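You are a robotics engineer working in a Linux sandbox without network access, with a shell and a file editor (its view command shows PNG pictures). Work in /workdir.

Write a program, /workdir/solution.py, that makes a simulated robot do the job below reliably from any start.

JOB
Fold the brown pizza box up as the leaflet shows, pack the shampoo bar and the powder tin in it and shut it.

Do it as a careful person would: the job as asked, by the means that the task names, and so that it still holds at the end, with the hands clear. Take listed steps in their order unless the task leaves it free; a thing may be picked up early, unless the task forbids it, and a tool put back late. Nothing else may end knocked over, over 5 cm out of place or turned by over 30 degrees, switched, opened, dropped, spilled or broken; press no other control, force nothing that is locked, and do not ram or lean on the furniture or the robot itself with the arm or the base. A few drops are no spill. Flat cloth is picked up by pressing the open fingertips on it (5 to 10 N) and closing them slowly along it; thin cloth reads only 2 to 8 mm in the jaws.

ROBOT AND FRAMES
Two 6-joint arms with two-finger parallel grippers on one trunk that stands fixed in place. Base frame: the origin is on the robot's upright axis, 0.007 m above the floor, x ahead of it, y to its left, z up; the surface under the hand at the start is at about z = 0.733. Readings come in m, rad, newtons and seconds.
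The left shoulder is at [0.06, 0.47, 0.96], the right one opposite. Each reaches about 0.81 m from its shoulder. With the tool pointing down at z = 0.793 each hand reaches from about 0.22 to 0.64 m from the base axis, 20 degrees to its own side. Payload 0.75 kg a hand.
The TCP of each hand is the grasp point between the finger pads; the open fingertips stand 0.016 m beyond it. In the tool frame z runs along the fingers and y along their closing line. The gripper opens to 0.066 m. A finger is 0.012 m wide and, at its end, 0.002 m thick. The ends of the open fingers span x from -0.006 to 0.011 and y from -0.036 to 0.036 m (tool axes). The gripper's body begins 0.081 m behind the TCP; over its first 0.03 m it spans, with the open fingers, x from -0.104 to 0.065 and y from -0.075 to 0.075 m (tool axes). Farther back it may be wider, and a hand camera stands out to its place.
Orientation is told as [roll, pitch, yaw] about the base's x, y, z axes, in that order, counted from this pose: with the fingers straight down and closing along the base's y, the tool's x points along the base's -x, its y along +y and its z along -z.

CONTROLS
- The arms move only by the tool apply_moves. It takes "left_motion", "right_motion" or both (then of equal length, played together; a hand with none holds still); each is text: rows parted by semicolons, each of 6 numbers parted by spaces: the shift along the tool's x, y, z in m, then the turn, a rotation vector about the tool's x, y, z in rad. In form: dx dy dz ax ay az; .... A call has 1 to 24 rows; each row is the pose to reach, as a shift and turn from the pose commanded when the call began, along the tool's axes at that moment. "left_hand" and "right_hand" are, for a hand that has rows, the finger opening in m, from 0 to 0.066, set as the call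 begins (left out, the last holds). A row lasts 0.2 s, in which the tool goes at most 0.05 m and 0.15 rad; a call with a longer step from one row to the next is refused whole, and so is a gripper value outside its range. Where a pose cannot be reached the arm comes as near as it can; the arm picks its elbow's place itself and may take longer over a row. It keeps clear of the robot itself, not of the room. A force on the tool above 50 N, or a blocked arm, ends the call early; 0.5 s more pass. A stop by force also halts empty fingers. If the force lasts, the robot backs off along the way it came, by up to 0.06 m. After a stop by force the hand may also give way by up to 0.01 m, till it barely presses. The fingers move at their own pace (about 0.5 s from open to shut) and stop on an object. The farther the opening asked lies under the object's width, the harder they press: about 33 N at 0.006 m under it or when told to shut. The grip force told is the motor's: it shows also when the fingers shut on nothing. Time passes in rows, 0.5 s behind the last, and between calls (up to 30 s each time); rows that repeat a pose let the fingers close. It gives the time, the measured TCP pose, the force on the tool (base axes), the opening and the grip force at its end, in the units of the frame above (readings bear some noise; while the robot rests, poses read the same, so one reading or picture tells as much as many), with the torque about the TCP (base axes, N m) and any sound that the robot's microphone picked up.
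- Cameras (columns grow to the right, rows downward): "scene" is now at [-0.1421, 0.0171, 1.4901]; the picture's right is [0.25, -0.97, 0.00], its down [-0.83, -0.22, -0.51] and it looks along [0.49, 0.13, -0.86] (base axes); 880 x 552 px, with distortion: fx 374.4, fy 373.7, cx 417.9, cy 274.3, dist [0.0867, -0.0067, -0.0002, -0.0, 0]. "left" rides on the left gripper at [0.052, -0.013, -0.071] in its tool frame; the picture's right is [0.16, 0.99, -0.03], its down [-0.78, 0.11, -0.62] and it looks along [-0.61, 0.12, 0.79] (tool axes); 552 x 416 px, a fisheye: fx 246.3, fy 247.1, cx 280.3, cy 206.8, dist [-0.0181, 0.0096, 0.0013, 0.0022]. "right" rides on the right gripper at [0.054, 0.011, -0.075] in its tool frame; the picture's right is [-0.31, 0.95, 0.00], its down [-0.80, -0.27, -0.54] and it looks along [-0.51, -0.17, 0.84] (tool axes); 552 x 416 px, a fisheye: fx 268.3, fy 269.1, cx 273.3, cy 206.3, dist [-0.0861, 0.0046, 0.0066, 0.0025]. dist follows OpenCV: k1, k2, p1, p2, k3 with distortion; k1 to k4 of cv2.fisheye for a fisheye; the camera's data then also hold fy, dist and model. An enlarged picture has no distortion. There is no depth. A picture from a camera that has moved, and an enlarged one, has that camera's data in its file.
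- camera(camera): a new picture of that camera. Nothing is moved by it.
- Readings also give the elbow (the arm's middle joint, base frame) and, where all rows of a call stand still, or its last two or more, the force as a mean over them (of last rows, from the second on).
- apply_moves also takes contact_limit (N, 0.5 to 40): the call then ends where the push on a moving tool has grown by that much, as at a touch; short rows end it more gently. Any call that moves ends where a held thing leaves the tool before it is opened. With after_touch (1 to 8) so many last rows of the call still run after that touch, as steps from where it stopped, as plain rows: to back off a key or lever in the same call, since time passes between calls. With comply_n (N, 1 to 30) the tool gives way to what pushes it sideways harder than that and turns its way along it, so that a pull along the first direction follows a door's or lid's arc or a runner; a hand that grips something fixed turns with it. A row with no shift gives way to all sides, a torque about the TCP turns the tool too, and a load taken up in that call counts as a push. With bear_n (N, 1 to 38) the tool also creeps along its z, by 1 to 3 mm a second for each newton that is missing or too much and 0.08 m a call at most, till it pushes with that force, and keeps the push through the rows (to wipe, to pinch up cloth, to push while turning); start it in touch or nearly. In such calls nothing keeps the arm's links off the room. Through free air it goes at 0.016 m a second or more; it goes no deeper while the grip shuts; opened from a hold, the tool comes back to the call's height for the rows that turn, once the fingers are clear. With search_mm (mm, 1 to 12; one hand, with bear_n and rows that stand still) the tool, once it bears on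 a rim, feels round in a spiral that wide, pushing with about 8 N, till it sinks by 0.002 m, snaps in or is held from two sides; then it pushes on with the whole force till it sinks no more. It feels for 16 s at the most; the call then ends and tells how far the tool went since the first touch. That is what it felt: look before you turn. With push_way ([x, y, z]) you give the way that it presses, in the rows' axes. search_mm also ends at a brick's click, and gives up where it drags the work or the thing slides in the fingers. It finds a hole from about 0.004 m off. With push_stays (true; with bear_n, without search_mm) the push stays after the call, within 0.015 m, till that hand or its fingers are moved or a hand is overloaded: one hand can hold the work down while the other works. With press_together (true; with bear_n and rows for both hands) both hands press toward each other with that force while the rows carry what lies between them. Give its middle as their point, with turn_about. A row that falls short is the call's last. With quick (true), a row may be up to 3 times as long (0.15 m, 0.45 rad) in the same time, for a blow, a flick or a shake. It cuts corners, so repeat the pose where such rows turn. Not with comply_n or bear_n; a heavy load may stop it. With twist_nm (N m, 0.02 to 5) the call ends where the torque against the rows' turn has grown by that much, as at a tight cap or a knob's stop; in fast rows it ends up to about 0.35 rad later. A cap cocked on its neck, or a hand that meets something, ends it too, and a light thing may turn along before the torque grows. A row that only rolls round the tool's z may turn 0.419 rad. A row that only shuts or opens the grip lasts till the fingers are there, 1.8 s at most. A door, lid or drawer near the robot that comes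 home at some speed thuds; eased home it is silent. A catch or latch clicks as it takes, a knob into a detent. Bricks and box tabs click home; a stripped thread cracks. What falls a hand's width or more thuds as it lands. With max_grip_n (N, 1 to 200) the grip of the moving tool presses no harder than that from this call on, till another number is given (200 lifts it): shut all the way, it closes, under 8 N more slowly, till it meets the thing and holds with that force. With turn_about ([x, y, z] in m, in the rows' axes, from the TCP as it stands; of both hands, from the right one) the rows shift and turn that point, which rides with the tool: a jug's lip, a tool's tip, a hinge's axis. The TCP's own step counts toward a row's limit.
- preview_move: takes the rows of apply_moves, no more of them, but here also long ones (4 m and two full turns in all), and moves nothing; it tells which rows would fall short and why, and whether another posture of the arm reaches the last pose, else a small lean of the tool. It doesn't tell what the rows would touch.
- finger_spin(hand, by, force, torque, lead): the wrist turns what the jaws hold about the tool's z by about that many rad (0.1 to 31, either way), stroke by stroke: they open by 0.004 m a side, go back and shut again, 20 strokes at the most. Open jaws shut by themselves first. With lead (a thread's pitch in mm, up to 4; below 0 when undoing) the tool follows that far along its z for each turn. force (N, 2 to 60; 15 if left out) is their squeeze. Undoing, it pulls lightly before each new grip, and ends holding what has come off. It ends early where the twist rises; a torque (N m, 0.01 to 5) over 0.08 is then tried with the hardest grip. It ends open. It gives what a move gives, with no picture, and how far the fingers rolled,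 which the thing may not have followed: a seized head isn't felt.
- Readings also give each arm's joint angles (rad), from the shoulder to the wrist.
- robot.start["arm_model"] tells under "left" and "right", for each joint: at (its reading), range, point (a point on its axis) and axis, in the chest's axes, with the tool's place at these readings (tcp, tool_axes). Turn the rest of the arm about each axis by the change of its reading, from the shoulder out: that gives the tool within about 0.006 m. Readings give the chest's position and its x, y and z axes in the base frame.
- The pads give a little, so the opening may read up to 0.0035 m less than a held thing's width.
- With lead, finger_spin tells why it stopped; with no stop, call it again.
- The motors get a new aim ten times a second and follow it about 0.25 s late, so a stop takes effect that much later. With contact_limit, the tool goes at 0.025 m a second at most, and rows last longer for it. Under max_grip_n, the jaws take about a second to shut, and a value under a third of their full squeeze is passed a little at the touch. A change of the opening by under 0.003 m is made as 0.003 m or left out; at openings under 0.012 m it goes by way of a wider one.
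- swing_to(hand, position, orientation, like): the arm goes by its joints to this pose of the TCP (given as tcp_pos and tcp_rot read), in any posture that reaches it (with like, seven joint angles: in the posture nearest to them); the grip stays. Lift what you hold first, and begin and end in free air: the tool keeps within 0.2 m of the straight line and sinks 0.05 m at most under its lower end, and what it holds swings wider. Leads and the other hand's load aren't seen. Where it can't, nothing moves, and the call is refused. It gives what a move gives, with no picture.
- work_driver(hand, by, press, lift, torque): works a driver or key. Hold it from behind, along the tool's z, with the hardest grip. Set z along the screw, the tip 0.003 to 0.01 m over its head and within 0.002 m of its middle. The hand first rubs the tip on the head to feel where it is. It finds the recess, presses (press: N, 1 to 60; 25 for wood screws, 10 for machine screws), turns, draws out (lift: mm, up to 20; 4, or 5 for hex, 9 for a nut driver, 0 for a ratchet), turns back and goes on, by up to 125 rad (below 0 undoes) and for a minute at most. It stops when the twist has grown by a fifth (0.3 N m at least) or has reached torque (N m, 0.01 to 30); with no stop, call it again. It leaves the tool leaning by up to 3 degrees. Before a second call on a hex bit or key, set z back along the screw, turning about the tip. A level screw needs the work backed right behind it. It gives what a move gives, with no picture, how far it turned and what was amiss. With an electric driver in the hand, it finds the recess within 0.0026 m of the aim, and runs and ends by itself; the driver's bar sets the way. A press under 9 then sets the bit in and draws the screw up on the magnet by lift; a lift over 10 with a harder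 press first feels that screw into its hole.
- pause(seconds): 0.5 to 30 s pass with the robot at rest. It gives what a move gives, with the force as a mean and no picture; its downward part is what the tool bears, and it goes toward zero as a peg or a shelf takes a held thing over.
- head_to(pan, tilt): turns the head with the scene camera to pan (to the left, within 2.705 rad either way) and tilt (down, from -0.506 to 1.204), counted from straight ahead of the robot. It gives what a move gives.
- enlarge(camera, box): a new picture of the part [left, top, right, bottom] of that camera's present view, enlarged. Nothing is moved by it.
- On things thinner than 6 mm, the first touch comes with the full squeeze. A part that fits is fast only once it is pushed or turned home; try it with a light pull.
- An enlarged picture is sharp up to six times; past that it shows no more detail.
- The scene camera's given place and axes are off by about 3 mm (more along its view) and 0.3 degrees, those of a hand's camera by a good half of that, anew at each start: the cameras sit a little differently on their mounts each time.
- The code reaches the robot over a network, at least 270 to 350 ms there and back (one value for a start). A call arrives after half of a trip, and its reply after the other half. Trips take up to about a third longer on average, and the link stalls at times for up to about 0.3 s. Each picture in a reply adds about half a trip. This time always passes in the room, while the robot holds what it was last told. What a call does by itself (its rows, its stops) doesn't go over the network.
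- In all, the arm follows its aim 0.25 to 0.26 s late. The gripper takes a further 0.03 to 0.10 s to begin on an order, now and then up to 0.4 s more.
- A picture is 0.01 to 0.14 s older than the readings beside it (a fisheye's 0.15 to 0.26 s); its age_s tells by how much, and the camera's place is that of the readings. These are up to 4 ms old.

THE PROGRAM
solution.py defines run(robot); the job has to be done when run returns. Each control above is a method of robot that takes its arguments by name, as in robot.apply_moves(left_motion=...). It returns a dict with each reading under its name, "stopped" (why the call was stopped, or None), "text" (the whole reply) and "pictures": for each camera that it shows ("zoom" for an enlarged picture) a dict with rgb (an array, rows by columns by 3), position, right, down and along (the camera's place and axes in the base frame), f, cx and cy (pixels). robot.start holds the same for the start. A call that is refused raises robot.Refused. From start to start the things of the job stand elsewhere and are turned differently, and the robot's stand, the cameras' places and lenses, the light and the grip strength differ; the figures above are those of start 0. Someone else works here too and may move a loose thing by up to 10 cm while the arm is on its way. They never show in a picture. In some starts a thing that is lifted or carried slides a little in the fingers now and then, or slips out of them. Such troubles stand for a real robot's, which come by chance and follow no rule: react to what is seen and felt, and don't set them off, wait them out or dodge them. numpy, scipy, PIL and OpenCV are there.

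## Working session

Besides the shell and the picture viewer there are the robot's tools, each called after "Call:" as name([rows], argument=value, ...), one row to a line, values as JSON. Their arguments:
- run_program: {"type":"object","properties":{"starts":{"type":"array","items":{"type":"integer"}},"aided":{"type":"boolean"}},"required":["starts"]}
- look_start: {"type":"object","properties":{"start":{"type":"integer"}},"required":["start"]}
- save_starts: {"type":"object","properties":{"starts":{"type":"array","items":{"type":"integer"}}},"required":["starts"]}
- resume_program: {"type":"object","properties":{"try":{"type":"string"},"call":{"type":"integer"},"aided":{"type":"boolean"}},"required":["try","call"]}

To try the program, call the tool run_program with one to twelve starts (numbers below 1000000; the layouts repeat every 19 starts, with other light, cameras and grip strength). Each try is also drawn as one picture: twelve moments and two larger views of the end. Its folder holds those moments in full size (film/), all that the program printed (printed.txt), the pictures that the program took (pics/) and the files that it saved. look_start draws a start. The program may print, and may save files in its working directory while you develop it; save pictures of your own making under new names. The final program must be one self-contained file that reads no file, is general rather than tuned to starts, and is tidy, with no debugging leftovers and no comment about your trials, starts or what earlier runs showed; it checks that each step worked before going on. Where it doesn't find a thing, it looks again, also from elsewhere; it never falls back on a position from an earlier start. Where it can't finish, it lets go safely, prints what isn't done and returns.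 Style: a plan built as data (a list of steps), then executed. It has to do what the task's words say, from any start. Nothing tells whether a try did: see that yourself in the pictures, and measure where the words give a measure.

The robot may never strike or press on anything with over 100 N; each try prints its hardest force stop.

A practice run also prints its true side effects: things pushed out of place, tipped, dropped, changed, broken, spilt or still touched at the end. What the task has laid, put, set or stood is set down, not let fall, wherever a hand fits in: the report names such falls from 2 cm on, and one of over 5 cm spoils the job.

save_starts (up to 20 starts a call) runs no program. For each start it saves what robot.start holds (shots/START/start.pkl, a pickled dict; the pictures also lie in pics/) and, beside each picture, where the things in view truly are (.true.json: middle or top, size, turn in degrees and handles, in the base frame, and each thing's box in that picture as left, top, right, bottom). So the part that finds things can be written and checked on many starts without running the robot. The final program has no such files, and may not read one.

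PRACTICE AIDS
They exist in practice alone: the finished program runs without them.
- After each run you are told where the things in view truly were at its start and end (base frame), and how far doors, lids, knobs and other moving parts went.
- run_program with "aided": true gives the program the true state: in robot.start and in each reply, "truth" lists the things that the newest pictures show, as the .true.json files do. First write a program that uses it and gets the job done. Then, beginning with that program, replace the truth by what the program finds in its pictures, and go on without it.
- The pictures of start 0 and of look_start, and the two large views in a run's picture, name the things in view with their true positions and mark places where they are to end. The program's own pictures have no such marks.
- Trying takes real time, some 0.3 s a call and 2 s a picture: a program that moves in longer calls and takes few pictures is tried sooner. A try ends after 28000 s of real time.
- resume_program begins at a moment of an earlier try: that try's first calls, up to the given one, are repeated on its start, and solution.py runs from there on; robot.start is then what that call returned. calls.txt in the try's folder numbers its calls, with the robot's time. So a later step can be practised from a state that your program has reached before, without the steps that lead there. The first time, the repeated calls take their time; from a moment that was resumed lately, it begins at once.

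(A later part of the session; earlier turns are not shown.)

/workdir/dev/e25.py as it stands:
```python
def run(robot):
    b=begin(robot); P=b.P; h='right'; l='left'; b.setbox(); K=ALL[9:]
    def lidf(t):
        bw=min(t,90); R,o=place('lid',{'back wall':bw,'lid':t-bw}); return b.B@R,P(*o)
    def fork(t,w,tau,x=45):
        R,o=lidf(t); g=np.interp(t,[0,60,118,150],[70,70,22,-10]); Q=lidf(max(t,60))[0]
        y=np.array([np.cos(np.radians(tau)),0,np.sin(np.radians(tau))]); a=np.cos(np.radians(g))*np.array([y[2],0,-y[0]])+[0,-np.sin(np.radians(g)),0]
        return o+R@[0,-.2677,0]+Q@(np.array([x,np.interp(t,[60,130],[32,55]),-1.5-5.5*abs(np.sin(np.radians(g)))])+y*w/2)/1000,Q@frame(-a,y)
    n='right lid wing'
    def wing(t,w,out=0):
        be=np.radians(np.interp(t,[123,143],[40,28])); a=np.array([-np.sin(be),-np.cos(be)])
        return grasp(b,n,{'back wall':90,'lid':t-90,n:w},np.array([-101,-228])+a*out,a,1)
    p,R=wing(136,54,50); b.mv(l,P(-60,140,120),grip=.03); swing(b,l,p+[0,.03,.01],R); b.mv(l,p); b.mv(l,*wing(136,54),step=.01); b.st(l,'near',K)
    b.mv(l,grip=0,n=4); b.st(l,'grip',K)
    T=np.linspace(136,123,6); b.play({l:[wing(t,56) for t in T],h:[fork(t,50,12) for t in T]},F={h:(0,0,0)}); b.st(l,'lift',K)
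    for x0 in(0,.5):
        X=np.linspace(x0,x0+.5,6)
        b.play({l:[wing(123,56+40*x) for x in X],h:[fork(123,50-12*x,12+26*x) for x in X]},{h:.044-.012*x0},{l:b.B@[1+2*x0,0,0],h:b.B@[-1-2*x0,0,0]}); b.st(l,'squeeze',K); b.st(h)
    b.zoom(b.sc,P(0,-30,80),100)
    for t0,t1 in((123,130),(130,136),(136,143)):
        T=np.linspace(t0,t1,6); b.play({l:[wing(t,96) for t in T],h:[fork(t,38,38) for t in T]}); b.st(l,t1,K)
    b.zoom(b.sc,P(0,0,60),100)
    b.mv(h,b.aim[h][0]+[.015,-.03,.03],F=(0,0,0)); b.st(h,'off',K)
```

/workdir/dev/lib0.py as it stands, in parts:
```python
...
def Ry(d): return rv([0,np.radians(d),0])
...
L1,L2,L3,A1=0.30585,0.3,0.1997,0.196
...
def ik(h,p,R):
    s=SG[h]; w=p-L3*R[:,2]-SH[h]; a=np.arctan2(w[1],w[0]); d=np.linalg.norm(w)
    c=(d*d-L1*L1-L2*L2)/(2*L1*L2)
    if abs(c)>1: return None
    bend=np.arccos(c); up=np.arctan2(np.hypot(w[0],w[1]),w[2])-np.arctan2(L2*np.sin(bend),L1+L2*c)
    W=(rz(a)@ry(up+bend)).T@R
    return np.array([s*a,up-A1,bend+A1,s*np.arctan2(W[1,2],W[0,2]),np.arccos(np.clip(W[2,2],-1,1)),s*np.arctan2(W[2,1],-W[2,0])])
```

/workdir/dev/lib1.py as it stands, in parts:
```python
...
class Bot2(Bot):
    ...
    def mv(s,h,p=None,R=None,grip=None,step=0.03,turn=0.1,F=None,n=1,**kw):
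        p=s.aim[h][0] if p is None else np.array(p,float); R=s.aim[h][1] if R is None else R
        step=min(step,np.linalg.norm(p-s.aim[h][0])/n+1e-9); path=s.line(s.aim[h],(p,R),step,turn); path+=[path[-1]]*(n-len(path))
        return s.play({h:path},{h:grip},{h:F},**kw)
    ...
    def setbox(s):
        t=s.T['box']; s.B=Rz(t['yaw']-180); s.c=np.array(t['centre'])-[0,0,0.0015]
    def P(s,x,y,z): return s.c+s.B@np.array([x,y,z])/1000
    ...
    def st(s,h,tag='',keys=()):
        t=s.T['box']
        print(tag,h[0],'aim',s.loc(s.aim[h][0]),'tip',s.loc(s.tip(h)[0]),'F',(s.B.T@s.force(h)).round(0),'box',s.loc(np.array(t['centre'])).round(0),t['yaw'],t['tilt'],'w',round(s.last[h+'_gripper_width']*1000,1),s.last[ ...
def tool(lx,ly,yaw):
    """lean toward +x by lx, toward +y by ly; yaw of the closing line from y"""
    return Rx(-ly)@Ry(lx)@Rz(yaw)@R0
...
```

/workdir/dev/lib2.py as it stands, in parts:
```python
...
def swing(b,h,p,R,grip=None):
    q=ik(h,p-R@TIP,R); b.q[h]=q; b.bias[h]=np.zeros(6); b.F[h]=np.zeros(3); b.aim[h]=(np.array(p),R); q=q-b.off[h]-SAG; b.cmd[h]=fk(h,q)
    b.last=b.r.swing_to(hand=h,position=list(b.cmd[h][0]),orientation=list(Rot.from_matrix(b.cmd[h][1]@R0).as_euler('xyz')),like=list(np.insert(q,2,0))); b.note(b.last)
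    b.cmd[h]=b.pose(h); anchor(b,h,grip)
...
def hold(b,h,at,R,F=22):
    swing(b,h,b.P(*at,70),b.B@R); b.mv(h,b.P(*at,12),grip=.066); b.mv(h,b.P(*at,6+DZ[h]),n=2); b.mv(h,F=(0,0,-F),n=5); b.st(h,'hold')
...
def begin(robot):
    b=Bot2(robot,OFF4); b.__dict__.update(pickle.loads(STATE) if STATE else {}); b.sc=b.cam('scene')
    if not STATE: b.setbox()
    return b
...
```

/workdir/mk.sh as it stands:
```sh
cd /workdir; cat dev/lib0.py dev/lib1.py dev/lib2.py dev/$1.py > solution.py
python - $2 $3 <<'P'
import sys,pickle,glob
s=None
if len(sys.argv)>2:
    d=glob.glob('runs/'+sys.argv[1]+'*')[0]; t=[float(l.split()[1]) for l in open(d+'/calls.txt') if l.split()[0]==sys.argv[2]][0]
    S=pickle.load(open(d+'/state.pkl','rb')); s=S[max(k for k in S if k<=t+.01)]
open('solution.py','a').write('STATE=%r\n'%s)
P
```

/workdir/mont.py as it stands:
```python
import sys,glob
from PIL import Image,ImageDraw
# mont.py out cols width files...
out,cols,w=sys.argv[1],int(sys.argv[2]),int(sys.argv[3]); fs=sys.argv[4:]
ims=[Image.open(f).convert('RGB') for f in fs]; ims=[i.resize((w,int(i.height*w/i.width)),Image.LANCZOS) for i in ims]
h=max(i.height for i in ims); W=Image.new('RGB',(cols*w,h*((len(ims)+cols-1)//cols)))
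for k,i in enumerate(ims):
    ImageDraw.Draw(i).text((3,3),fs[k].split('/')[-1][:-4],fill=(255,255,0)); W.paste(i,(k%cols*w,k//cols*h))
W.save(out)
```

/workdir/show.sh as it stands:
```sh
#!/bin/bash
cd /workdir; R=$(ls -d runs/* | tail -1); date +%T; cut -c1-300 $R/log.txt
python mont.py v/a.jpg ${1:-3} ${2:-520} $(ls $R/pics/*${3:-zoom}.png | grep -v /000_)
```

View /workdir/start0/pics/000_scene.png

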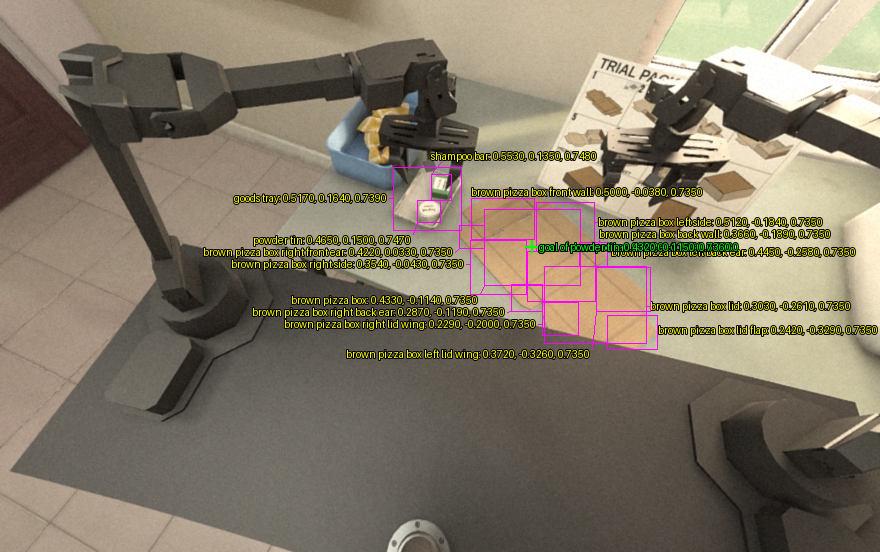

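```bash
cd /workdir && cut -c1-260 runs/031_start4/log.txt | tail -22; python - <<'E'
import re
s=open('dev/lib0.py').read()
s=s.replace("""    return np.array([s*a,up-A1,bend+A1,s*np.arctan2(W[1,2],W[0,2]),np.arccos(np.clip(W[2,2],-1,1)),s*np.arctan2(W[2,1],-W[2,0])])""",
"""    q=np.array([s*a,up-A1,bend+A1,s*np.arctan2(W[1,2],W[0,2]),np.arccos(np.clip(W[2,2],-1,1)),s*np.arctan2(W[2,1],-W[2,0])])
    if FLIP[h]: q[3]-=np.pi*np.sign(q[3]); q[5]-=np.pi*np.sign(q[5]); q[4]*=-1
    return q
FLIP={h:False for h in H}""")
open('dev/lib0.py','w').write(s)
E
./mk.sh e25 031 378; python dev/dry.py
```

```text
anchor l 823.3 [2.7 3.2 6.9]
held l aim [ 0. 66. 51.] tip [ 2.4 64.1 53.4] F [ 2. -0. 18.] box [1. 2. 2.] 180.0 0 w 66.0 0.1 [35.7, -0.4, 59.5, 58.3, 49.5]
moved l aim [ 0. 66. 51.] tip [ 7.7 68.5 51.5] F [-2.  4. 21.] box [5. 9. 2.] 180.0 0 w 65.8 0.0 [35.7, -0.4, 59.5, 58.3, 49.5]
anchor r 833.9 [ 2.3 -0.9 -2.9]
90 r aim [ 69.9 -79.3 150.7] tip [ 67.9 -80.7 148.3] F [-6. -3.  0.] box [0. 0. 2.] 180.0 0 w 50.3 0.0 [86.4, 6.2, 59.5, 58.3, 49.5]
118 r aim [ 69.5 -31.9 130. ] tip [ 70.6 -35.3 128.5] F [-7. -4.  2.] box [0. 0. 2.] 180.0 0 w 50.4 0.2 [90.5, 27.1, 59.5, 58.3, 49.5]
136 r aim [ 69.5 -10.9 108.3] tip [ 71.  -14.  107.5] F [-8. -6.  3.] box [0. 0. 2.] 180.0 0 w 50.5 1.0 [90.5, 44.7, 56.8, 56.7, 49.5]
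press r aim [ 69.5 -10.9 108.3] tip [ 70.6 -14.  104.6] F [ 2. -1.  6.] box [0. 0. 2.] 180.0 0 w 50.4 0.5 [90.5, 46.0, 54.0, 54.0, 49.5]
off l aim [  0. 110.  70.] tip [  0.8 108.4  71.3] F [ 5. -7. -4.] box [0. 0. 2.] 180.0 0 w 66.0 0.0 [90.5, 46.6, 52.4, 52.4, 49.5]
anchor l 861.2 [-4.7 -4.4  0.9]
near l aim [-95.   -1.5  99.9] tip [-94.5  -0.4  98.4] F [-2.  9.  1.] box [0. 0. 2.] 180.0 0 w 0.0 16.9 [90.5, 46.8, 52.0, 51.9, 49.5]
squeeze l aim [-84.8  -7.5 108.7] tip [-72.7  -1.9 107.7] F [-2.  9.  2.] box [ 5. 30.  2.] 177.0 0 w 0.0 16.4 [90.0, 39.0, 53.4, 55.6, 49.5]
 r aim [ 64.9 -19.1 118.4] tip [ 58.1 -16.7 113.5] F [-8. -4.  1.] box [ 5. 30.  2.] 177.0 0 w 44.2 0.0 []
squeeze l aim [-76.2 -10.3 111.8] tip [-60.2  -3.3 109.7] F [-2. 10.  1.] box [12. 46.  2.] 178.0 0 w 0.0 17.1 [85.6, 36.4, 53.4, 55.6, 49.5]
 r aim [ 60.  -20.2 120.6] tip [ 52.9 -15.9 116.1] F [-8. -6.  1.] box [12. 46.  2.] 178.0 0 w 38.2 0.1 []
130 l aim [-76.2  -3.2 103.3] tip [-59.7   4.5 100.9] F [  1. -12.  -3.] box [13. 46.  2.] 178.0 0 w 0.0 17.1 [90.0, 38.7, 53.4, 55.6, 49.5]
138 l aim [-76.2   3.6  92.6] tip [-59.6   9.9  92.5] F [  2. -11.  -2.] box [13. 48.  2.] 178.0 0 w 0.0 16.7 [90.5, 46.1, 53.4, 53.5, 49.5]
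152 l aim [-76.2  11.6  71.9] tip [-60.4  15.   78.2] F [-0. -3.  5.] box [13. 49.  2.] 178.0 0 w 0.0 16.7 [90.6, 61.7, 25.2, 25.2, 49.5]
off l aim [-116.2   11.6   81.9] tip [-119.5   10.3   80. ] F [  2. -10.  -3.] box [13. 50.  2.] 177.0 0 w 0.0 16.5 [90.5, 66.4, 18.7, 18.6, 49.5]
call 3 left {'joint': np.float64(0.01)} [ 1.16  0.47  2.15  2.96  0.75 -2.58]
call 4 left {'joint': np.float64(0.01)} [ 1.14  0.42  2.18  2.95  0.74 -2.6 ]
call 5 left {'joint': np.float64(0.007)} [ 1.18  0.51  2.09  2.98  0.73 -2.6 ]
call 6 left {'joint': np.float64(0.005), 'plate': np.float64(0.008)} [ 1.19  0.57  1.99  3.    0.7  -2.6 ]
call 7 left {'joint': np.float64(0.005), 'plate': np.float64(0.01)} [ 1.2   0.68  1.82  3.    0.63 -2.59]
call 8 left {'joint': np.float64(0.01)} [ 1.18  0.68  1.82  2.96  0.64 -2.59]
call 9 left {'joint': np.float64(-0.003)} [ 1.23  0.61  1.74 -3.09  0.43 -2.86]
dry ok
```

```bash
cd /workdir && sed -i "s/b.mv(l,P(-60,140,120),grip=.03); swing/b.mv(l,P(-60,140,120),grip=.03); FLIP[l]=True; swing/" dev/e25.py && ./mk.sh e25 031 378; python dev/dry.py
```

```text
call 6 left {'plate': np.float64(0.011)} [ 1.2   0.6   1.95 -0.14 -0.73  0.54]
call 7 left {'plate': np.float64(0.011)} [ 1.2   0.68  1.82 -0.14 -0.67  0.55]
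dry ok
```

Call:
resume_program(try="031_start4", call=378, aided=true)

```text
start 4: the program ran to its end; ended at 881 s after 16 calls; force stops 0; side effects: trial box right dust is still touched; trial box flap is still touched; picture: runs/032_start4/film.png
truly, at the start (base frame, m): brown pizza box middle [0.344, -0.149, 0.746], turned 175.0 degrees; shampoo bar middle [0.433, 0.139, 0.759], turned 73.0 degrees; brown pizza box inside top [0.344, -0.151, 0.748], turned 175.0 degrees; powder tin middle [0.422, 0.228, 0.759], turned 35.0 degrees; brown pizza box right side middle [0.239, -0.14, 0.746], turned to -0.0 degrees (shut 90.0, open 0.0); brown pizza box front wall middle [0.353, -0.049, 0.746], turned to -0.0 degrees (shut 90.0, open 0.0); brown pizza box inner wall middle [0.358, 0.005, 0.746], turned to 0.0 degrees (shut 90.0, open 0.0); brown pizza box back wall middle [0.335, -0.25, 0.746], turned to -0.0 degrees (shut 90.0, open 0.0); brown pizza box right front ear middle [0.248, -0.038, 0.746], turned to -0.0 degrees (shut 90.0, open 0.0); brown pizza box wall top middle [0.356, -0.022, 0.746], turned to -0.0 degrees (shut 90.0, open 0.0); brown pizza box left side middle [0.449, -0.159, 0.746], turned to -0.0 degrees (shut 90.0, open 0.0); brown pizza box right back ear middle [0.23, -0.24, 0.746], turned to 0.0 degrees (shut 90.0, open 0.0); brown pizza box left front ear middle [0.458, -0.057, 0.746], turned to -0.0 degrees (shut 90.0, open 0.0); brown pizza box left back ear middle [0.44, -0.259, 0.746], turned to 0.0 degrees (shut 90.0, open 0.0); goods tray middle [0.444, 0.186, 0.751], turned 0.0 degrees; brown pizza box lid middle [0.326, -0.345, 0.746], turned to 0.0 degrees (shut 90.0, open 0.0)
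truly, at the end (base frame, m): brown pizza box middle [0.39, -0.114, 0.746], turned -179.0 degrees; shampoo bar middle [0.425, -0.134, 0.758], turned 89.0 degrees; powder tin middle [0.361, -0.096, 0.758], turned 37.0 degrees; brown pizza box right lid wing middle [0.315, -0.121, 0.824], turned to 95.1 degrees (shut 90.0, open 0.0); brown pizza box left lid wing middle [0.482, -0.122, 0.83], turned to 39.2 degrees (shut 90.0, open 0.0); brown pizza box right side middle [0.309, -0.115, 0.771], turned to 89.8 degrees (shut 90.0, open 0.0); brown pizza box lid middle [0.391, -0.133, 0.837], turned to 53.6 degrees (shut 90.0, open 0.0); brown pizza box right front ear middle [0.337, -0.041, 0.771], turned to 89.6 degrees (shut 90.0, open 0.0); brown pizza box lid flap middle [0.39, -0.056, 0.879], turned to 38.0 degrees (shut 90.0, open 0.0); brown pizza box wall top middle [0.389, -0.04, 0.794], turned to 90.0 degrees (shut 90.0, open 0.0); brown pizza box left back ear middle [0.446, -0.186, 0.771], turned to 89.6 degrees (shut 90.0, open 0.0); brown pizza box inner wall middle [0.389, -0.044, 0.771], turned to 89.2 degrees (shut 90.0, open 0.0); brown pizza box front wall middle [0.389, -0.037, 0.771], turned to 89.4 degrees (shut 90.0, open 0.0); brown pizza box left side middle [0.472, -0.112, 0.771], turned to 89.1 degrees (shut 90.0, open 0.0); brown pizza box back wall middle [0.391, -0.19, 0.771], turned to 89.8 degrees (shut 90.0, open 0.0); brown pizza box right back ear middle [0.337, -0.188, 0.77], turned to 89.6 degrees (shut 90.0, open 0.0)
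truly, parts that move: brown pizza box right side turns from 90 (shut) to 0 (open) degrees: -0 at the start, -0 to 89.8 on the way, 89.8 at the end; brown pizza box front wall turns from 90 (shut) to 0 (open) degrees: -0 at the start, -0 to 90.6 on the way, 89.4 at the end; brown pizza box inner wall turns from 90 (shut) to 0 (open) degrees: 0 at the start, 0 to 97.1 on the way, 89.2 at the end; brown pizza box back wall turns from 90 (shut) to 0 (open) degrees: -0 at the start, -0 to 90.6 on the way, 89.8 at the end; brown pizza box right front ear turns from 90 (shut) to 0 (open) degrees: -0 at the start, -0 to 89.6 on the way, 89.6 at the end; brown pizza box wall top turns from 90 (shut) to 0 (open) degrees: -0 at the start, -0 to 90 on the way, 90 at the end; brown pizza box left side turns from 90 (shut) to 0 (open) degrees: -0 at the start, -0 to 89.3 on the way, 89.1 at the end; brown pizza box right back ear turns from 90 (shut) to 0 (open) degrees: 0 at the start, 0 to 90 on the way, 89.6 at the end
```

```bash
cd /workdir && ./show.sh 2 700
```

```text
09:57:25
anchor l 860.4 [-6.2  1.5 -4. ]
near l aim [-91.1  11.3 107.4] tip [-90.   12.8 106.2] F [-1.  7.  3.] box [0. 0. 2.] 180.0 0 w 30.0 0.1 [90.5, 46.7, 52.1, 52.1, 49.5]
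grip l aim [-91.1  11.3 107.4] tip [-90.9  11.7 106.4] F [-2.  5.  4.] box [0. 0. 2.] -180.0 0 w 1.9 23.1 [90.5, 46.7, 52.1, 52.3, 49.5]
lift l aim [-90.4  -3.6 125.4] tip [-88.2  -0.7 119.5] F [ 0.  1. -5.] box [0. 6. 4.] -173.0 2 w 1.9 23.0 [87.0, 41.6, 52.1, 61.1, 49.5]
squeeze l aim [-82.8  -0.8 123.5] tip [-78.1   3.1 118.2] F [-4.  7.  2.] box [0. 4. 4.] -174.0 2 w 1.9 23.0 [88.8, 41.7, 52.1, 80.0, 49.5]
 r aim [ 64.9 -22.2 121.9] tip [ 62.5 -21.7 119.6] F [-7. -4.  2.] box [0. 4. 4.] -174.0 2 w 44.4 0.5 []
squeeze l aim [-74.5  -0.3 123.2] tip [-73.6   1.7 119.8] F [-8.  7.  2.] box [-6.  1.  6.] -174.0 3 w 2.2 23.2 [89.4, 41.9, 52.1, 101.7, 38.1]
 r aim [ 60.  -20.2 120.6] tip [ 62.9 -23.5 119.9] F [-5. -5.  3.] box [-6.  1.  6.] -174.0 3 w 38.9 1.4 []
130 l aim [-74.5   8.1 113.4] tip [-72.8   8.1 114.8] F [-2. -1.  3.] box [-5.  3.  6.] -173.0 3 w 2.2 23.4 [90.5, 44.8, 52.1, 102.7, 35.8]
136 l aim [-74.5  14.4 104.2] tip [-71.8  14.3 107.2] F [-2. -0.  4.] box [-2.  6.  6.] -173.0 3 w 2.4 22.6 [90.6, 48.4, 48.4, 102.0, 34.9]
143 l aim [-74.5  20.3  92.7] tip [-72.6  20.5  94.1] F [-3.  0.  3.] box [1. 8. 4.] -173.0 1 w 2.7 23.2 [90.6, 53.5, 38.1, 99.6, 33.3]
off r aim [ 75.  -30.3 124.6] tip [ 75.8 -32.4 117.9] F [ 1. -1. -4.] box [15.  7.  2.] -179.0 0 w 38.4 0.1 [89.8, 53.6, 39.1, 95.1, 38.0]
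```

View /workdir/v/a.jpg

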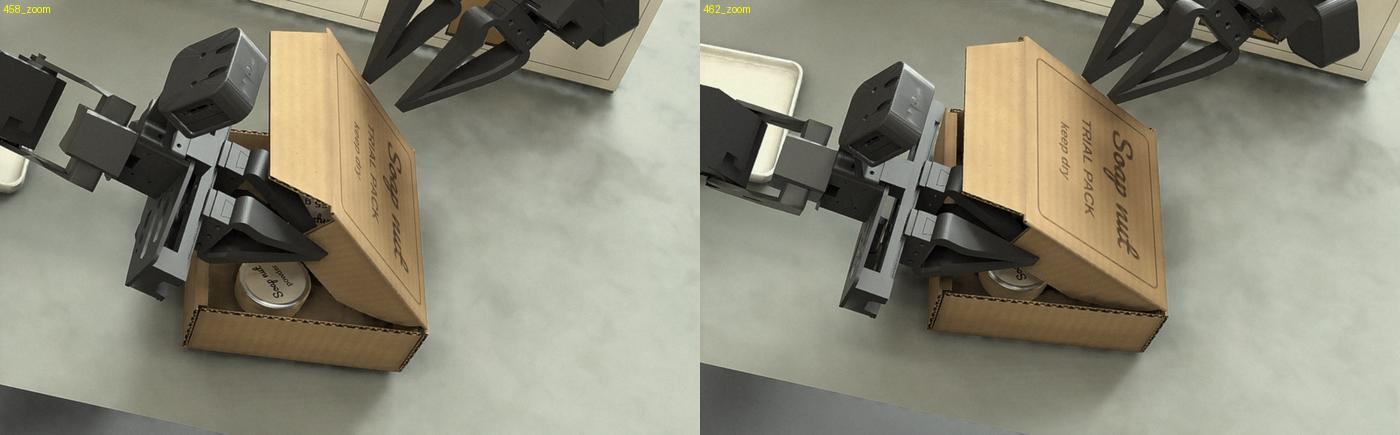

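```bash
cd /workdir && cat > dev/e26.py <<'E'
def run(robot):
    b=begin(robot); P=b.P; h='right'; l='left'; b.setbox(); K=['left side','left back ear']
    hold(b,'left',(0,162),tool(0,0,-90)@Ry(-36))
    at=lambda y,z,w:(P(85-w/2,y,z),b.B@tool(0,0,-90))
    swing(b,h,*at(-115,75,26),grip=.026)
    for N in (5,10,200):
        b.mv(h,*at(-115,75,26),grip=.026,max_grip_n=200,n=3); b.mv(h,*at(-115,30,16)); b.mv(h,*at(-110,30,26),n=2); b.mv(h,*at(-60,30,26),step=.006); b.st(h,'swept',K)
        b.mv(h,*at(-45,30,38),grip=.038,n=5); b.st(h,'over',K)
        b.mv(h,*at(-45,30,32),grip=0,max_grip_n=N,n=8); b.st(h,N,K)
        w=b.last['right_gripper_width']*1000
        b.mv(h,*at(-45,30,w+4),grip=0,max_grip_n=N,n=24); b.st(h,N,K)
        b.mv(h,*at(-45,30,38),grip=.04,max_grip_n=200,n=3); b.mv(h,*at(-110,30,26)); b.st(h,'rest',K); b.setbox()
E
./mk.sh e26 016 164; python dev/dry.py
```

```text
Traceback (most recent call last):
  File "<stdin>", line 5, in <module>
FileNotFoundError: [Errno 2] No such file or directory: 'runs/016_start4/state.pkl'
Traceback (most recent call last):
  File "/workdir/dev/dry.py", line 36, in <module>
    run(Fake()); print('dry ok')
        ~~~~^^
  File "/workdir/dev/dry.py", line 9, in __init__
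    st=pickle.loads(STATE); s.c=dict(st['cmd']); s.T=list(st['T'].values()); s.w={h:.066 for h in H}; s.n=0
                    ^^^^^
NameError: name 'STATE' is not defined. Did you mean: 'STATES'?
```

```bash
cd /workdir && ./mk.sh e26; tail -1 solution.py
```

```text
STATE=None
```

Call:
resume_program(try="016_start4", call=164, aided=true)

```text
start 4: the program ran to its end; ended at 535 s after 35 calls; force stops 1, the hardest at 50 N; side effects: trial box inner is still touched; picture: runs/033_start4/film.png
truly, at the start (base frame, m): brown pizza box middle [0.344, -0.149, 0.746], turned 175.0 degrees; shampoo bar middle [0.433, 0.139, 0.759], turned 73.0 degrees; brown pizza box inside top [0.344, -0.151, 0.748], turned 175.0 degrees; powder tin middle [0.422, 0.228, 0.759], turned 35.0 degrees; brown pizza box right side middle [0.239, -0.14, 0.746], turned to -0.0 degrees (shut 90.0, open 0.0); brown pizza box front wall middle [0.353, -0.049, 0.746], turned to -0.0 degrees (shut 90.0, open 0.0); brown pizza box inner wall middle [0.358, 0.005, 0.746], turned to 0.0 degrees (shut 90.0, open 0.0); brown pizza box back wall middle [0.335, -0.25, 0.746], turned to -0.0 degrees (shut 90.0, open 0.0); brown pizza box right front ear middle [0.248, -0.038, 0.746], turned to -0.0 degrees (shut 90.0, open 0.0); brown pizza box wall top middle [0.356, -0.022, 0.746], turned to -0.0 degrees (shut 90.0, open 0.0); brown pizza box left side middle [0.449, -0.159, 0.746], turned to -0.0 degrees (shut 90.0, open 0.0); brown pizza box right back ear middle [0.23, -0.24, 0.746], turned to 0.0 degrees (shut 90.0, open 0.0); brown pizza box left front ear middle [0.458, -0.057, 0.746], turned to -0.0 degrees (shut 90.0, open 0.0); brown pizza box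 left back ear middle [0.44, -0.259, 0.746], turned to 0.0 degrees (shut 90.0, open 0.0); goods tray middle [0.444, 0.186, 0.751], turned 0.0 degrees; brown pizza box lid middle [0.326, -0.345, 0.746], turned to 0.0 degrees (shut 90.0, open 0.0)
truly, at the end (base frame, m): brown pizza box middle [0.431, -0.166, 0.746], turned -168.0 degrees; shampoo bar middle [0.433, 0.139, 0.759], turned 73.0 degrees; brown pizza box inside top [0.431, -0.168, 0.748], turned -168.0 degrees; powder tin middle [0.422, 0.228, 0.759], turned 35.0 degrees; brown pizza box inner wall middle [0.399, -0.014, 0.746], turned to 0.1 degrees (shut 90.0, open 0.0); brown pizza box left back ear middle [0.509, -0.23, 0.777], turned to 78.0 degrees (shut 90.0, open 0.0); brown pizza box wall top middle [0.404, -0.041, 0.746], turned to -0.1 degrees (shut 90.0, open 0.0); brown pizza box front wall middle [0.41, -0.067, 0.746], turned to -0.0 degrees (shut 90.0, open 0.0); brown pizza box back wall middle [0.452, -0.265, 0.746], turned to -0.0 degrees (shut 90.0, open 0.0); brown pizza box left lid wing middle [0.565, -0.341, 0.746], turned to 0.2 degrees (shut 90.0, open 0.0); brown pizza box left front ear middle [0.475, -0.069, 0.777], turned to 64.7 degrees (shut 90.0, open 0.0); brown pizza box right front ear middle [0.346, -0.093, 0.778], turned to 56.5 degrees (shut 90.0, open 0.0); brown pizza box lid middle [0.471, -0.358, 0.746], turned to 0.0 degrees (shut 90.0, open 0.0); brown pizza box left side middle [0.517, -0.148, 0.77], turned to 73.0 degrees (shut 90.0, open 0.0); brown pizza box right back ear middle [0.382, -0.262, 0.778], turned to 67.6 degrees (shut 90.0, open 0.0); brown pizza box right lid wing middle [0.379, -0.381, 0.747], turned to 0.4 degrees (shut 90.0, open 0.0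)
truly, parts that move: brown pizza box right side turns from 90 (shut) to 0 (open) degrees: -0 at the start, -0 to 131.6 on the way, 68.6 at the end; brown pizza box front wall turns from 90 (shut) to 0 (open) degrees: -0 at the start, -4.6 to 1 on the way, -0 at the end; brown pizza box inner wall turns from 90 (shut) to 0 (open) degrees: 0 at the start, -0.1 to 1.8 on the way, 0.1 at the end; brown pizza box back wall turns from 90 (shut) to 0 (open) degrees: -0 at the start, -1 to 1.3 on the way, -0 at the end; brown pizza box right front ear turns from 90 (shut) to 0 (open) degrees: -0 at the start, -0 to 112.2 on the way, 56.5 at the end; brown pizza box wall top turns from 90 (shut) to 0 (open) degrees: -0 at the start, -0.1 to 1.3 on the way, -0.1 at the end; brown pizza box left side turns from 90 (shut) to 0 (open) degrees: -0 at the start, -0 to 132.5 on the way, 73 at the end; brown pizza box right back ear turns from 90 (shut) to 0 (open) degrees: 0 at the start, -0.2 to 132.5 on the way, 67.6 at the end
```

```bash
cd /workdir && cut -c1-250 $(ls -d runs/* | tail -1)/log.txt
```

```text
anchor l 461.9 [-1.2  3.3 -5.4]
hold l aim [  0. 162.   6.] tip [  0.8 161.6   5. ] F [ 3. -4. 19.] box [-1.  0.  2.] -175.0 0 w 66.0 0.0 []
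anchor r 471.5 [ 2.1 -1.   0.4]
swept r aim [ 72. -60.  30.] tip [ 78.9 -82.3  28.3] F [ -7. -10.   3.] box [0. 0. 2.] -175.0 0 w 25.2 0.0 [67.4, 96.8]
over r aim [ 66. -45.  30.] tip [ 78.6 -79.7  28.4] F [ -5. -14.   4.] box [1. 1. 2.] -174.0 1 w 38.4 0.0 [61.9, 99.7]
5 r aim [ 69. -45.  30.] tip [ 84.5 -80.6  31. ] F [ -5. -13.   5.] box [2. 1. 0.] -174.0 0 w 0.0 7.0 [80.6, 125.8]
5 r aim [ 83. -45.  30.] tip [ 95.3 -79.5  29.7] F [ -7. -13.   4.] box [5. 2. 0.] -173.0 0 w 0.0 6.3 [72.8, 99.0]
rest r aim [  72. -110.   30.] tip [  72.6 -113.5   30.3] F [ 8.  3. -4.] box [7. 1. 0.] -172.0 0 w 40.0 0.1 [75.3, 72.4]
swept r aim [ 72. -60.  30.] tip [ 79.2 -84.2  28.4] F [ -8. -10.   2.] box [0. 0. 2.] -172.0 0 w 26.0 0.0 [67.0, 96.1]
over r aim [ 66. -45.  30.] tip [ 79.1 -82.2  28.7] F [ -6. -12.   3.] box [ 1. -0.  4.] -172.0 1 w 37.9 0.3 [60.8, 99.2]
10 r aim [ 69. -45.  30.] tip [ 83.  -83.2  31. ] F [ -4. -12.   6.] box [ 1. -0.  2.] -172.0 0 w 0.0 3.3 [80.9, 135.9]
10 r aim [ 83. -45.  30.] tip [ 94.7 -82.4  29.7] F [ -8. -13.   5.] box [4. 0. 2.] -171.0 0 w 0.0 3.0 [72.6, 102.2]
rest r aim [  72. -110.   30.] tip [  73.4 -112.9   28.8] F [ 8.  3. -3.] box [ 8. -0.  2.] -170.0 0 w 40.0 0.1 [75.3, 77.9]
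swept r aim [ 72. -60.  30.] tip [ 77.7 -83.6  28.6] F [-8. -8.  2.] box [0. 0. 2.] -170.0 0 w 26.0 0.0 [68.3, 96.4]
over r aim [ 66. -45.  30.] tip [ 77.4 -81.8  28.6] F [ -2. -11.   4.] box [0. 0. 2.] -170.0 0 w 38.2 0.8 [62.0, 102.0]
200 r aim [ 69. -45.  30.] tip [ 82.5 -83.   31. ] F [ -7. -13.   6.] box [0. 0. 2.] -170.0 0 w 0.0 17.4 [79.9, 122.7]
200 r aim [ 83. -45.  30.] tip [ 94.4 -82.5  29.5] F [ -9. -12.   4.] box [3. 0. 2.] -169.0 0 w 0.0 17.1 [69.1, 98.6]
rest r aim [  72. -110.   30.] tip [  73.6 -112.7   27.9] F [ 8.  3. -3.] box [ 6. -0.  2.] -168.0 0 w 40.0 0.0 [73.0, 78.1]
```

```bash
cd /workdir && cat > dev/e26.py <<'E'
def run(robot):
    b=begin(robot); P=b.P; h='right'; l='left'; b.setbox(); K=['left side','left back ear']
    hold(b,'left',(0,162),tool(0,0,-90)@Ry(-36))
    at=lambda y,z,w:(P(*(np.array([81.5,y,1.5])+Ry(15)@[4-w/2,0,z])),b.B@tool(15,0,-90))
    swing(b,h,*at(-115,75,26),grip=.026)
    for N in (5,10,200):
        b.mv(h,*at(-115,75,26),grip=.032,max_grip_n=200,n=3); b.mv(h,*at(-115,25,16)); b.mv(h,*at(-110,25,32),n=2); b.mv(h,*at(-62,25,32),step=.006); b.st(h,'swept',K)
        b.mv(h,*at(-48,25,42),grip=.042,n=5); b.st(h,'over',K)
        b.mv(h,*at(-48,25,34),grip=0,max_grip_n=N,n=8); b.st(h,N,K)
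        w=b.last['right_gripper_width']*1000
        b.mv(h,*at(-48,25,w+4),grip=0,max_grip_n=N,n=24); b.st(h,N,K)
        b.mv(h,*at(-48,25,38),grip=.05,max_grip_n=200,n=3); b.mv(h,*at(-110,25,26)); b.st(h,'rest',K); b.setbox()
E
./mk.sh e26
```

```text
(no output)
```

Call:
resume_program(try="016_start4", call=164, aided=true)

```text
start 4: the program ran to its end; ended at 531 s after 35 calls; force stops 0; side effects: trial box inner is still touched; picture: runs/034_start4/film.png
truly, at the start (base frame, m): brown pizza box middle [0.344, -0.149, 0.746], turned 175.0 degrees; shampoo bar middle [0.433, 0.139, 0.759], turned 73.0 degrees; brown pizza box inside top [0.344, -0.151, 0.748], turned 175.0 degrees; powder tin middle [0.422, 0.228, 0.759], turned 35.0 degrees; brown pizza box right side middle [0.239, -0.14, 0.746], turned to -0.0 degrees (shut 90.0, open 0.0); brown pizza box front wall middle [0.353, -0.049, 0.746], turned to -0.0 degrees (shut 90.0, open 0.0); brown pizza box inner wall middle [0.358, 0.005, 0.746], turned to 0.0 degrees (shut 90.0, open 0.0); brown pizza box back wall middle [0.335, -0.25, 0.746], turned to -0.0 degrees (shut 90.0, open 0.0); brown pizza box right front ear middle [0.248, -0.038, 0.746], turned to -0.0 degrees (shut 90.0, open 0.0); brown pizza box wall top middle [0.356, -0.022, 0.746], turned to -0.0 degrees (shut 90.0, open 0.0); brown pizza box left side middle [0.449, -0.159, 0.746], turned to -0.0 degrees (shut 90.0, open 0.0); brown pizza box right back ear middle [0.23, -0.24, 0.746], turned to 0.0 degrees (shut 90.0, open 0.0); brown pizza box left front ear middle [0.458, -0.057, 0.746], turned to -0.0 degrees (shut 90.0, open 0.0); brown pizza box left back ear middle [0.44, -0.259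, 0.746], turned to 0.0 degrees (shut 90.0, open 0.0); goods tray middle [0.444, 0.186, 0.751], turned 0.0 degrees; brown pizza box lid middle [0.326, -0.345, 0.746], turned to 0.0 degrees (shut 90.0, open 0.0)
truly, at the end (base frame, m): brown pizza box middle [0.404, -0.17, 0.746], turned -176.0 degrees; shampoo bar middle [0.433, 0.139, 0.759], turned 73.0 degrees; brown pizza box inside top [0.404, -0.172, 0.748], turned -176.0 degrees; powder tin middle [0.422, 0.228, 0.759], turned 35.0 degrees; brown pizza box inner wall middle [0.393, -0.015, 0.746], turned to 0.1 degrees (shut 90.0, open 0.0); brown pizza box wall top middle [0.395, -0.042, 0.746], turned to -0.1 degrees (shut 90.0, open 0.0); brown pizza box left back ear middle [0.473, -0.232, 0.777], turned to 103.6 degrees (shut 90.0, open 0.0); brown pizza box front wall middle [0.397, -0.069, 0.746], turned to -0.0 degrees (shut 90.0, open 0.0); brown pizza box back wall middle [0.411, -0.271, 0.746], turned to 0.0 degrees (shut 90.0, open 0.0); brown pizza box left lid wing middle [0.513, -0.362, 0.746], turned to 0.2 degrees (shut 90.0, open 0.0); brown pizza box left front ear middle [0.462, -0.08, 0.777], turned to 64.9 degrees (shut 90.0, open 0.0); brown pizza box right front ear middle [0.331, -0.086, 0.778], turned to 56.5 degrees (shut 90.0, open 0.0); brown pizza box left side middle [0.493, -0.164, 0.769], turned to 72.5 degrees (shut 90.0, open 0.0); brown pizza box lid middle [0.418, -0.366, 0.746], turned to -0.0 degrees (shut 90.0, open 0.0); brown pizza box right back ear middle [0.343, -0.258, 0.778], turned to 67.6 degrees (shut 90.0, open 0.0); brown pizza box right side middle [0.314, -0.176, 0.769], turned to 68.6 degrees (shut 90.0, open 0.0)
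truly, parts that move: brown pizza box right side turns from 90 (shut) to 0 (open) degrees: -0 at the start, -0 to 68.6 on the way, 68.6 at the end; brown pizza box front wall turns from 90 (shut) to 0 (open) degrees: -0 at the start, -0.9 to 0.6 on the way, -0 at the end; brown pizza box inner wall turns from 90 (shut) to 0 (open) degrees: 0 at the start, 0 to 0.4 on the way, 0.1 at the end; brown pizza box back wall turns from 90 (shut) to 0 (open) degrees: -0 at the start, -0.8 to 0.1 on the way, 0 at the end; brown pizza box right front ear turns from 90 (shut) to 0 (open) degrees: -0 at the start, -0 to 56.5 on the way, 56.5 at the end; brown pizza box wall top turns from 90 (shut) to 0 (open) degrees: -0 at the start, -0.1 to 0.4 on the way, -0.1 at the end; brown pizza box left side turns from 90 (shut) to 0 (open) degrees: -0 at the start, -0 to 83.8 on the way, 72.5 at the end; brown pizza box right back ear turns from 90 (shut) to 0 (open) degrees: 0 at the start, 0 to 67.6 on the way, 67.6 at the end
```

```bash
cd /workdir && cut -c1-250 $(ls -d runs/* | tail -1)/log.txt
```

```text
anchor l 462.0 [-0.9  2.7 -4.6]
hold l aim [  0. 162.   6.] tip [  0.6 161.4   5. ] F [ 4. -4. 19.] box [0. 0. 2.] -175.0 0 w 65.5 0.0 []
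anchor r 471.5 [ 1.6 -2.5  0.3]
swept r aim [ 76.4 -62.   28.8] tip [ 78.1 -65.2  27.8] F [-9. -5.  1.] box [0. 0. 2.] -175.0 0 w 32.3 0.0 [74.1, 123.6]
over r aim [ 71.5 -48.   30. ] tip [ 73.6 -49.9  28.8] F [-8. -5.  2.] box [0. 0. 2.] -175.0 0 w 42.3 0.1 [73.1, 131.3]
5 r aim [ 75.4 -48.   29. ] tip [ 78.5 -49.1  28.1] F [-6. -3.  1.] box [0. 0. 2.] -175.0 0 w 14.5 2.0 [83.8, 162.3]
5 r aim [ 82.9 -48.   27. ] tip [ 83.2 -50.2  25.5] F [-10.  -5.   3.] box [-3.  0.  2.] -175.0 0 w 6.7 7.8 [74.6, 172.0]
rest r aim [  79.3 -110.    28. ] tip [  79.7 -111.8   26.3] F [10.  4. -3.] box [-3.  0.  0.] -175.0 0 w 50.3 0.0 [73.4, 101.0]
swept r aim [ 76.4 -62.   28.8] tip [ 78.3 -63.4  27.7] F [-9. -4.  1.] box [0. 0. 2.] -175.0 0 w 32.3 0.0 [73.4, 127.8]
over r aim [ 71.5 -48.   30. ] tip [ 74.  -49.3  29.3] F [-8. -5.  1.] box [0. 0. 2.] -175.0 0 w 42.3 0.1 [73.1, 133.5]
10 r aim [ 75.4 -48.   29. ] tip [ 79.  -48.7  28.1] F [-5. -2.  0.] box [-1.  0.  2.] -176.0 0 w 8.3 9.1 [83.4, 172.0]
10 r aim [ 85.9 -48.   26.2] tip [ 84.3 -49.   26. ] F [-14.  -4.   5.] box [-1.  0.  2.] -176.0 0 w 6.6 16.4 [73.9, 172.0]
rest r aim [  79.3 -110.    28. ] tip [  79.9 -110.5   26.4] F [ 9.  3. -4.] box [-1.  0.  2.] -176.0 0 w 50.3 0.1 [73.1, 103.5]
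swept r aim [ 76.4 -62.   28.8] tip [ 77.7 -63.4  28.1] F [-8. -4.  1.] box [0. 0. 2.] -176.0 0 w 32.3 0.0 [73.0, 126.0]
over r aim [ 71.5 -48.   30. ] tip [ 72.9 -49.   29.6] F [-8. -4.  1.] box [0. 0. 2.] -176.0 0 w 42.1 0.1 [72.8, 132.4]
200 r aim [ 75.4 -48.   29. ] tip [ 78.  -51.7  28.8] F [-10.  -4.   3.] box [-7.  0.  2.] -177.0 1 w 6.1 23.2 [75.6, 172.0]
200 r aim [ 87.  -48.   25.9] tip [ 85.7 -49.8  27.2] F [-14.  -7.   6.] box [-2.  0.  2.] -176.0 0 w 6.3 22.9 [73.0, 172.0]
rest r aim [  79.3 -110.    28. ] tip [  80.8 -110.7   25.2] F [ 9.  4. -3.] box [-2.  0.  2.] -176.0 0 w 50.3 0.0 [72.5, 103.8]
```

```bash
cd /workdir && grep -l "over(" dev/e*.py; cat dev/e7.py dev/e8.py; for r in 011 012 013 014; do echo == $r; ls runs/${r}_start4 | tr '\n' ' '; done; echo; grep -h "^(" runs/01[0-5]*/log.txt runs/01[0-5]*/printed.txt runs/00[6-9]*/printed.txt 2>/dev/null | cut -c1-170 | head -24; echo; cut -c1-170 runs/016_start4/log.txt | head -42
```

```text
dev/e8.py
def run(robot):
    b=Bot2(robot,OFF4); b.setbox(); P=b.P; h='right'
    swing(b,'left',np.array([.3,.3,.98]),R0)
    swing(b,h,P(0,0,80),b.B@tool(0,0,90))
    drag(b,h,(0,0),(.035,0),5)
    ratchet(b,h,(81.5,0),(1,0),48.1,-1,'left side',(15,25))
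    ratchet(b,h,(-81.5,0),(-1,0),48.1,1,'right side',(20,30))
    b.zoom(b.sc,P(0,0,30),110)
def run(robot):
    b=Bot2(robot,OFF4); b.sc=b.cam('scene'); b.setbox(); P=b.P; h='right'
    watch(b,'left',P(60,0,30),.38,-85,18)
    over(b,h,(81.5,0),(1,0),48.1,-1,'left side')
    b.note(robot.pause(seconds=20)); b.st(h,'wait',ALL[:1])
    b.cam('left')
== 011
calls.txt film film.png log.txt pics printed.txt rec.pkl solution.py == 012
calls.txt film film.png log.txt pics printed.txt rec.pkl solution.py == 013
calls.txt film film.png pics printed.txt solution.py == 014
calls.txt film film.png log.txt pics printed.txt rec.pkl solution.py 
(array([0.3061, 0.0988, 1.0194]), array([[-0.9984, -0.0194,  0.0528],
(75, np.float64(52.5)) r aim [67.7  0.   3.1] tip [69.4 -5.3  4.1] F [ 7.  3. 20.] box [ 1. -0.  2.] -177.0 0 w 49.2 0.0 [75.9]
(85, np.float64(48.2)) r aim [65.4  0.   5.1] tip [67.4 -5.1  6. ] F [ 7.  3. 20.] box [ 1. -0.  2.] -177.0 0 w 45.4 0.1 [84.9]
(97, np.float64(44.0)) r aim [62.7  0.   7.8] tip [64.1 -4.9  8.6] F [ 8.  5. 19.] box [ 1. -0.  2.] -177.0 0 w 40.4 0.1 [98.1]
(108, np.float64(40.4)) r aim [59.8  0.  10.2] tip [60.7 -4.  11.3] F [ 6.  4. 20.] box [ 1. -0.  2.] -177.0 0 w 36.3 0.1 [111.7]
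(118, np.float64(36.3)) r aim [56.7  0.  11.6] tip [57.6 -3.7 12.4] F [ 2. -1. 23.] box [ 1. -0.  2.] -177.0 0 w 32.3 0.0 [122.4]
(128, np.float64(32.1)) r aim [53.6  0.  12.2] tip [54.4 -3.  12.5] F [-1. -5. 32.] box [ 1. -0.  2.] -177.0 0 w 27.1 0.1 [133.4]
(138, np.float64(27.2)) r aim [50.8 -0.  11.6] tip [56.  -2.4 11.8] F [ 5. -0. 29.] box [ 1. -0.  2.] -177.0 0 w 21.7 0.1 [136.6]

swing right 242.3
time_s: 242.3
left_tcp_pos: [0.3858, 0.0165, 0.8202]
left_tcp_rot: [0.002, -0.585, -1.59]
left_contact_force: [-0.6, 0.9, -3.9]
left_moment: [-0.07, -0.05, 0.01]
left_gripper_width: 0.066
left_gripper
hover r aim [89.5 -0.  70. ] tip [88.9 -1.9 65.2] F [-7. -6.  1.] box [0. 0. 2.] -176.0 0 w 50.4 0.1 []
down r aim [89.5 -0.  10. ] tip [91.2  0.5 10.1] F [0. 1. 2.] box [0. 0. 2.] -176.0 0 w 50.4 0.0 []
bent r aim [76. -0.  8.] tip [74.8  4.1  8.4] F [1. 1. 3.] box [-1.  1.  2.] -176.0 0 w 1.9 23.3 [128.3]
0 r aim [81.5 -0.  10. ] tip [81.9  3.5  9.7] F [-5. -4.  2.] box [0. 0. 0.] -176.0 0 w 49.6 0.0 [71.7]
bent r aim [76. -0.  8.] tip [75.9  3.1  9.4] F [ 0. -0.  3.] box [ 2. -1.  2.] -177.0 0 w 2.1 22.0 [128.8]
30 r aim [81.5 -0.  10. ] tip [82.5  2.5 10. ] F [-8. -5.  2.] box [ 2. -2.  2.] -175.0 0 w 50.4 0.1 [75.0]
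bent r aim [76. -0.  8.] tip [75.5  2.8  9.1] F [1. 1. 3.] box [ 1. -2.  2.] -176.0 0 w 1.9 23.1 [128.7]
90 r aim [81.5 -0.  10. ] tip [81.7  3.1  9.8] F [-8. -4.  2.] box [ 1. -1.  2.] -175.0 0 w 49.6 0.1 [75.0]
swing right 401.4
swing left 402.6
hold l aim [ -0. 160.   6.] tip [  4.  158.5   6.2] F [ 1. -1. 25.] box [ 1. -1.  2.] -175.0 0 w 65.5 0.1 []
swing right 408.6
hover r aim [  91.5 -111.3   70. ] tip [  89.  -111.6   66. ] F [-7. -2.  2.] box [ 1. -1.  2.] -175.0 0 w 49.6 0.1 []
0 r aim [  81.5 -111.3   14. ] tip [  83.7 -112.6   13.1] F [6. 2. 1.] box [ 1. -1.  2.] -175.0 0 w 2.5 14.1 [88.8, -0.7]
30 r aim [  62.5 -106.2   16. ] tip [  64.3 -107.8   14. ] F [ 8.  3. -1.] box [ 1. -1.  2.] -175.0 0 w 2.2 13.3 [89.3, 29.3]
[-0.12, 0.11, 0.1]
60 r aim [ 48.6 -92.3  16. ] tip [ 50.5 -94.3  14.8] F [7. 2. 0.] box [ 1. -1.  2.] -175.0 0 w 2.2 13.8 [89.6, 59.1]
[0.02, -0.02, 0.12]
90 r aim [ 43.5 -73.3  16. ] tip [ 44.8 -74.9  15.3] F [-7. -3.  2.] box [ 1. -1.  2.] -175.0 0 w 2.2 13.1 [89.3, 89.5]
[-0.07, 0.16, 0.07]
120 r aim [ 51.6 -49.9  16. ] tip [ 52.5 -51.5  14.7] F [-4. -3.  1.] box [ 1. -1.  2.] -175.0 0 w 2.2 13.8 [89.2, 127.7]
[0.02, 0.14, 0.1]
ear r aim [ 44.8 -83.1  85. ] tip [ 48.2 -85.5  84.3] F [ 1.  1. -3.] box [ 1. -1.  2.] -175.0 0 w 25.2 0.0 [75.1, 65.7]
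swing right 432.3
hover r aim [ 91.5 111.3  70. ] tip [ 92.6 109.5  62.8] F [ 8.  5. -1.] box [0. 0. 2.] -175.0 0 w 50.3 0.0 []
0 r aim [ 81.5 111.3  14. ] tip [ 80.3 111.1   6.5] F [ 2.  1. -3.] box [0. 0. 2.] -175.0 0 w 10.8 0.6 [77.7, 4.1]
30 r aim [ 62.5 106.2  16. ] tip [ 61.7 106.4   7.8] F [11.  8. -0.] box [0. 0. 2.] -175.0 0 w 2.2 11.1 [89.5, 28.6]
[-0.01, -0.05, -0.13]
60 r aim [48.6 92.3 16. ] tip [47.6 92.7  8.5] F [10.  8.  0.] box [-1.  0.  2.] -175.0 0 w 2.2 11.6 [89.6, 58.8]
[0.01, 0.05, -0.16]
90 r aim [43.5 73.3 16. ] tip [42.1 74.   9.5] F [10.  8. -5.] box [-1.  0.  2.] -175.0 0 w 2.2 11.2 [89.4, 88.8]
[-0.03, 0.16, -0.11]
120 r aim [51.6 49.9 16. ] tip [49.7 50.4  9.3] F [ 8.  6. -3.] box [-1.  0.  2.] -175.0 0 w 2.2 11.5 [89.0, 126.4]
[0.07, -0.04, -0.11]
```

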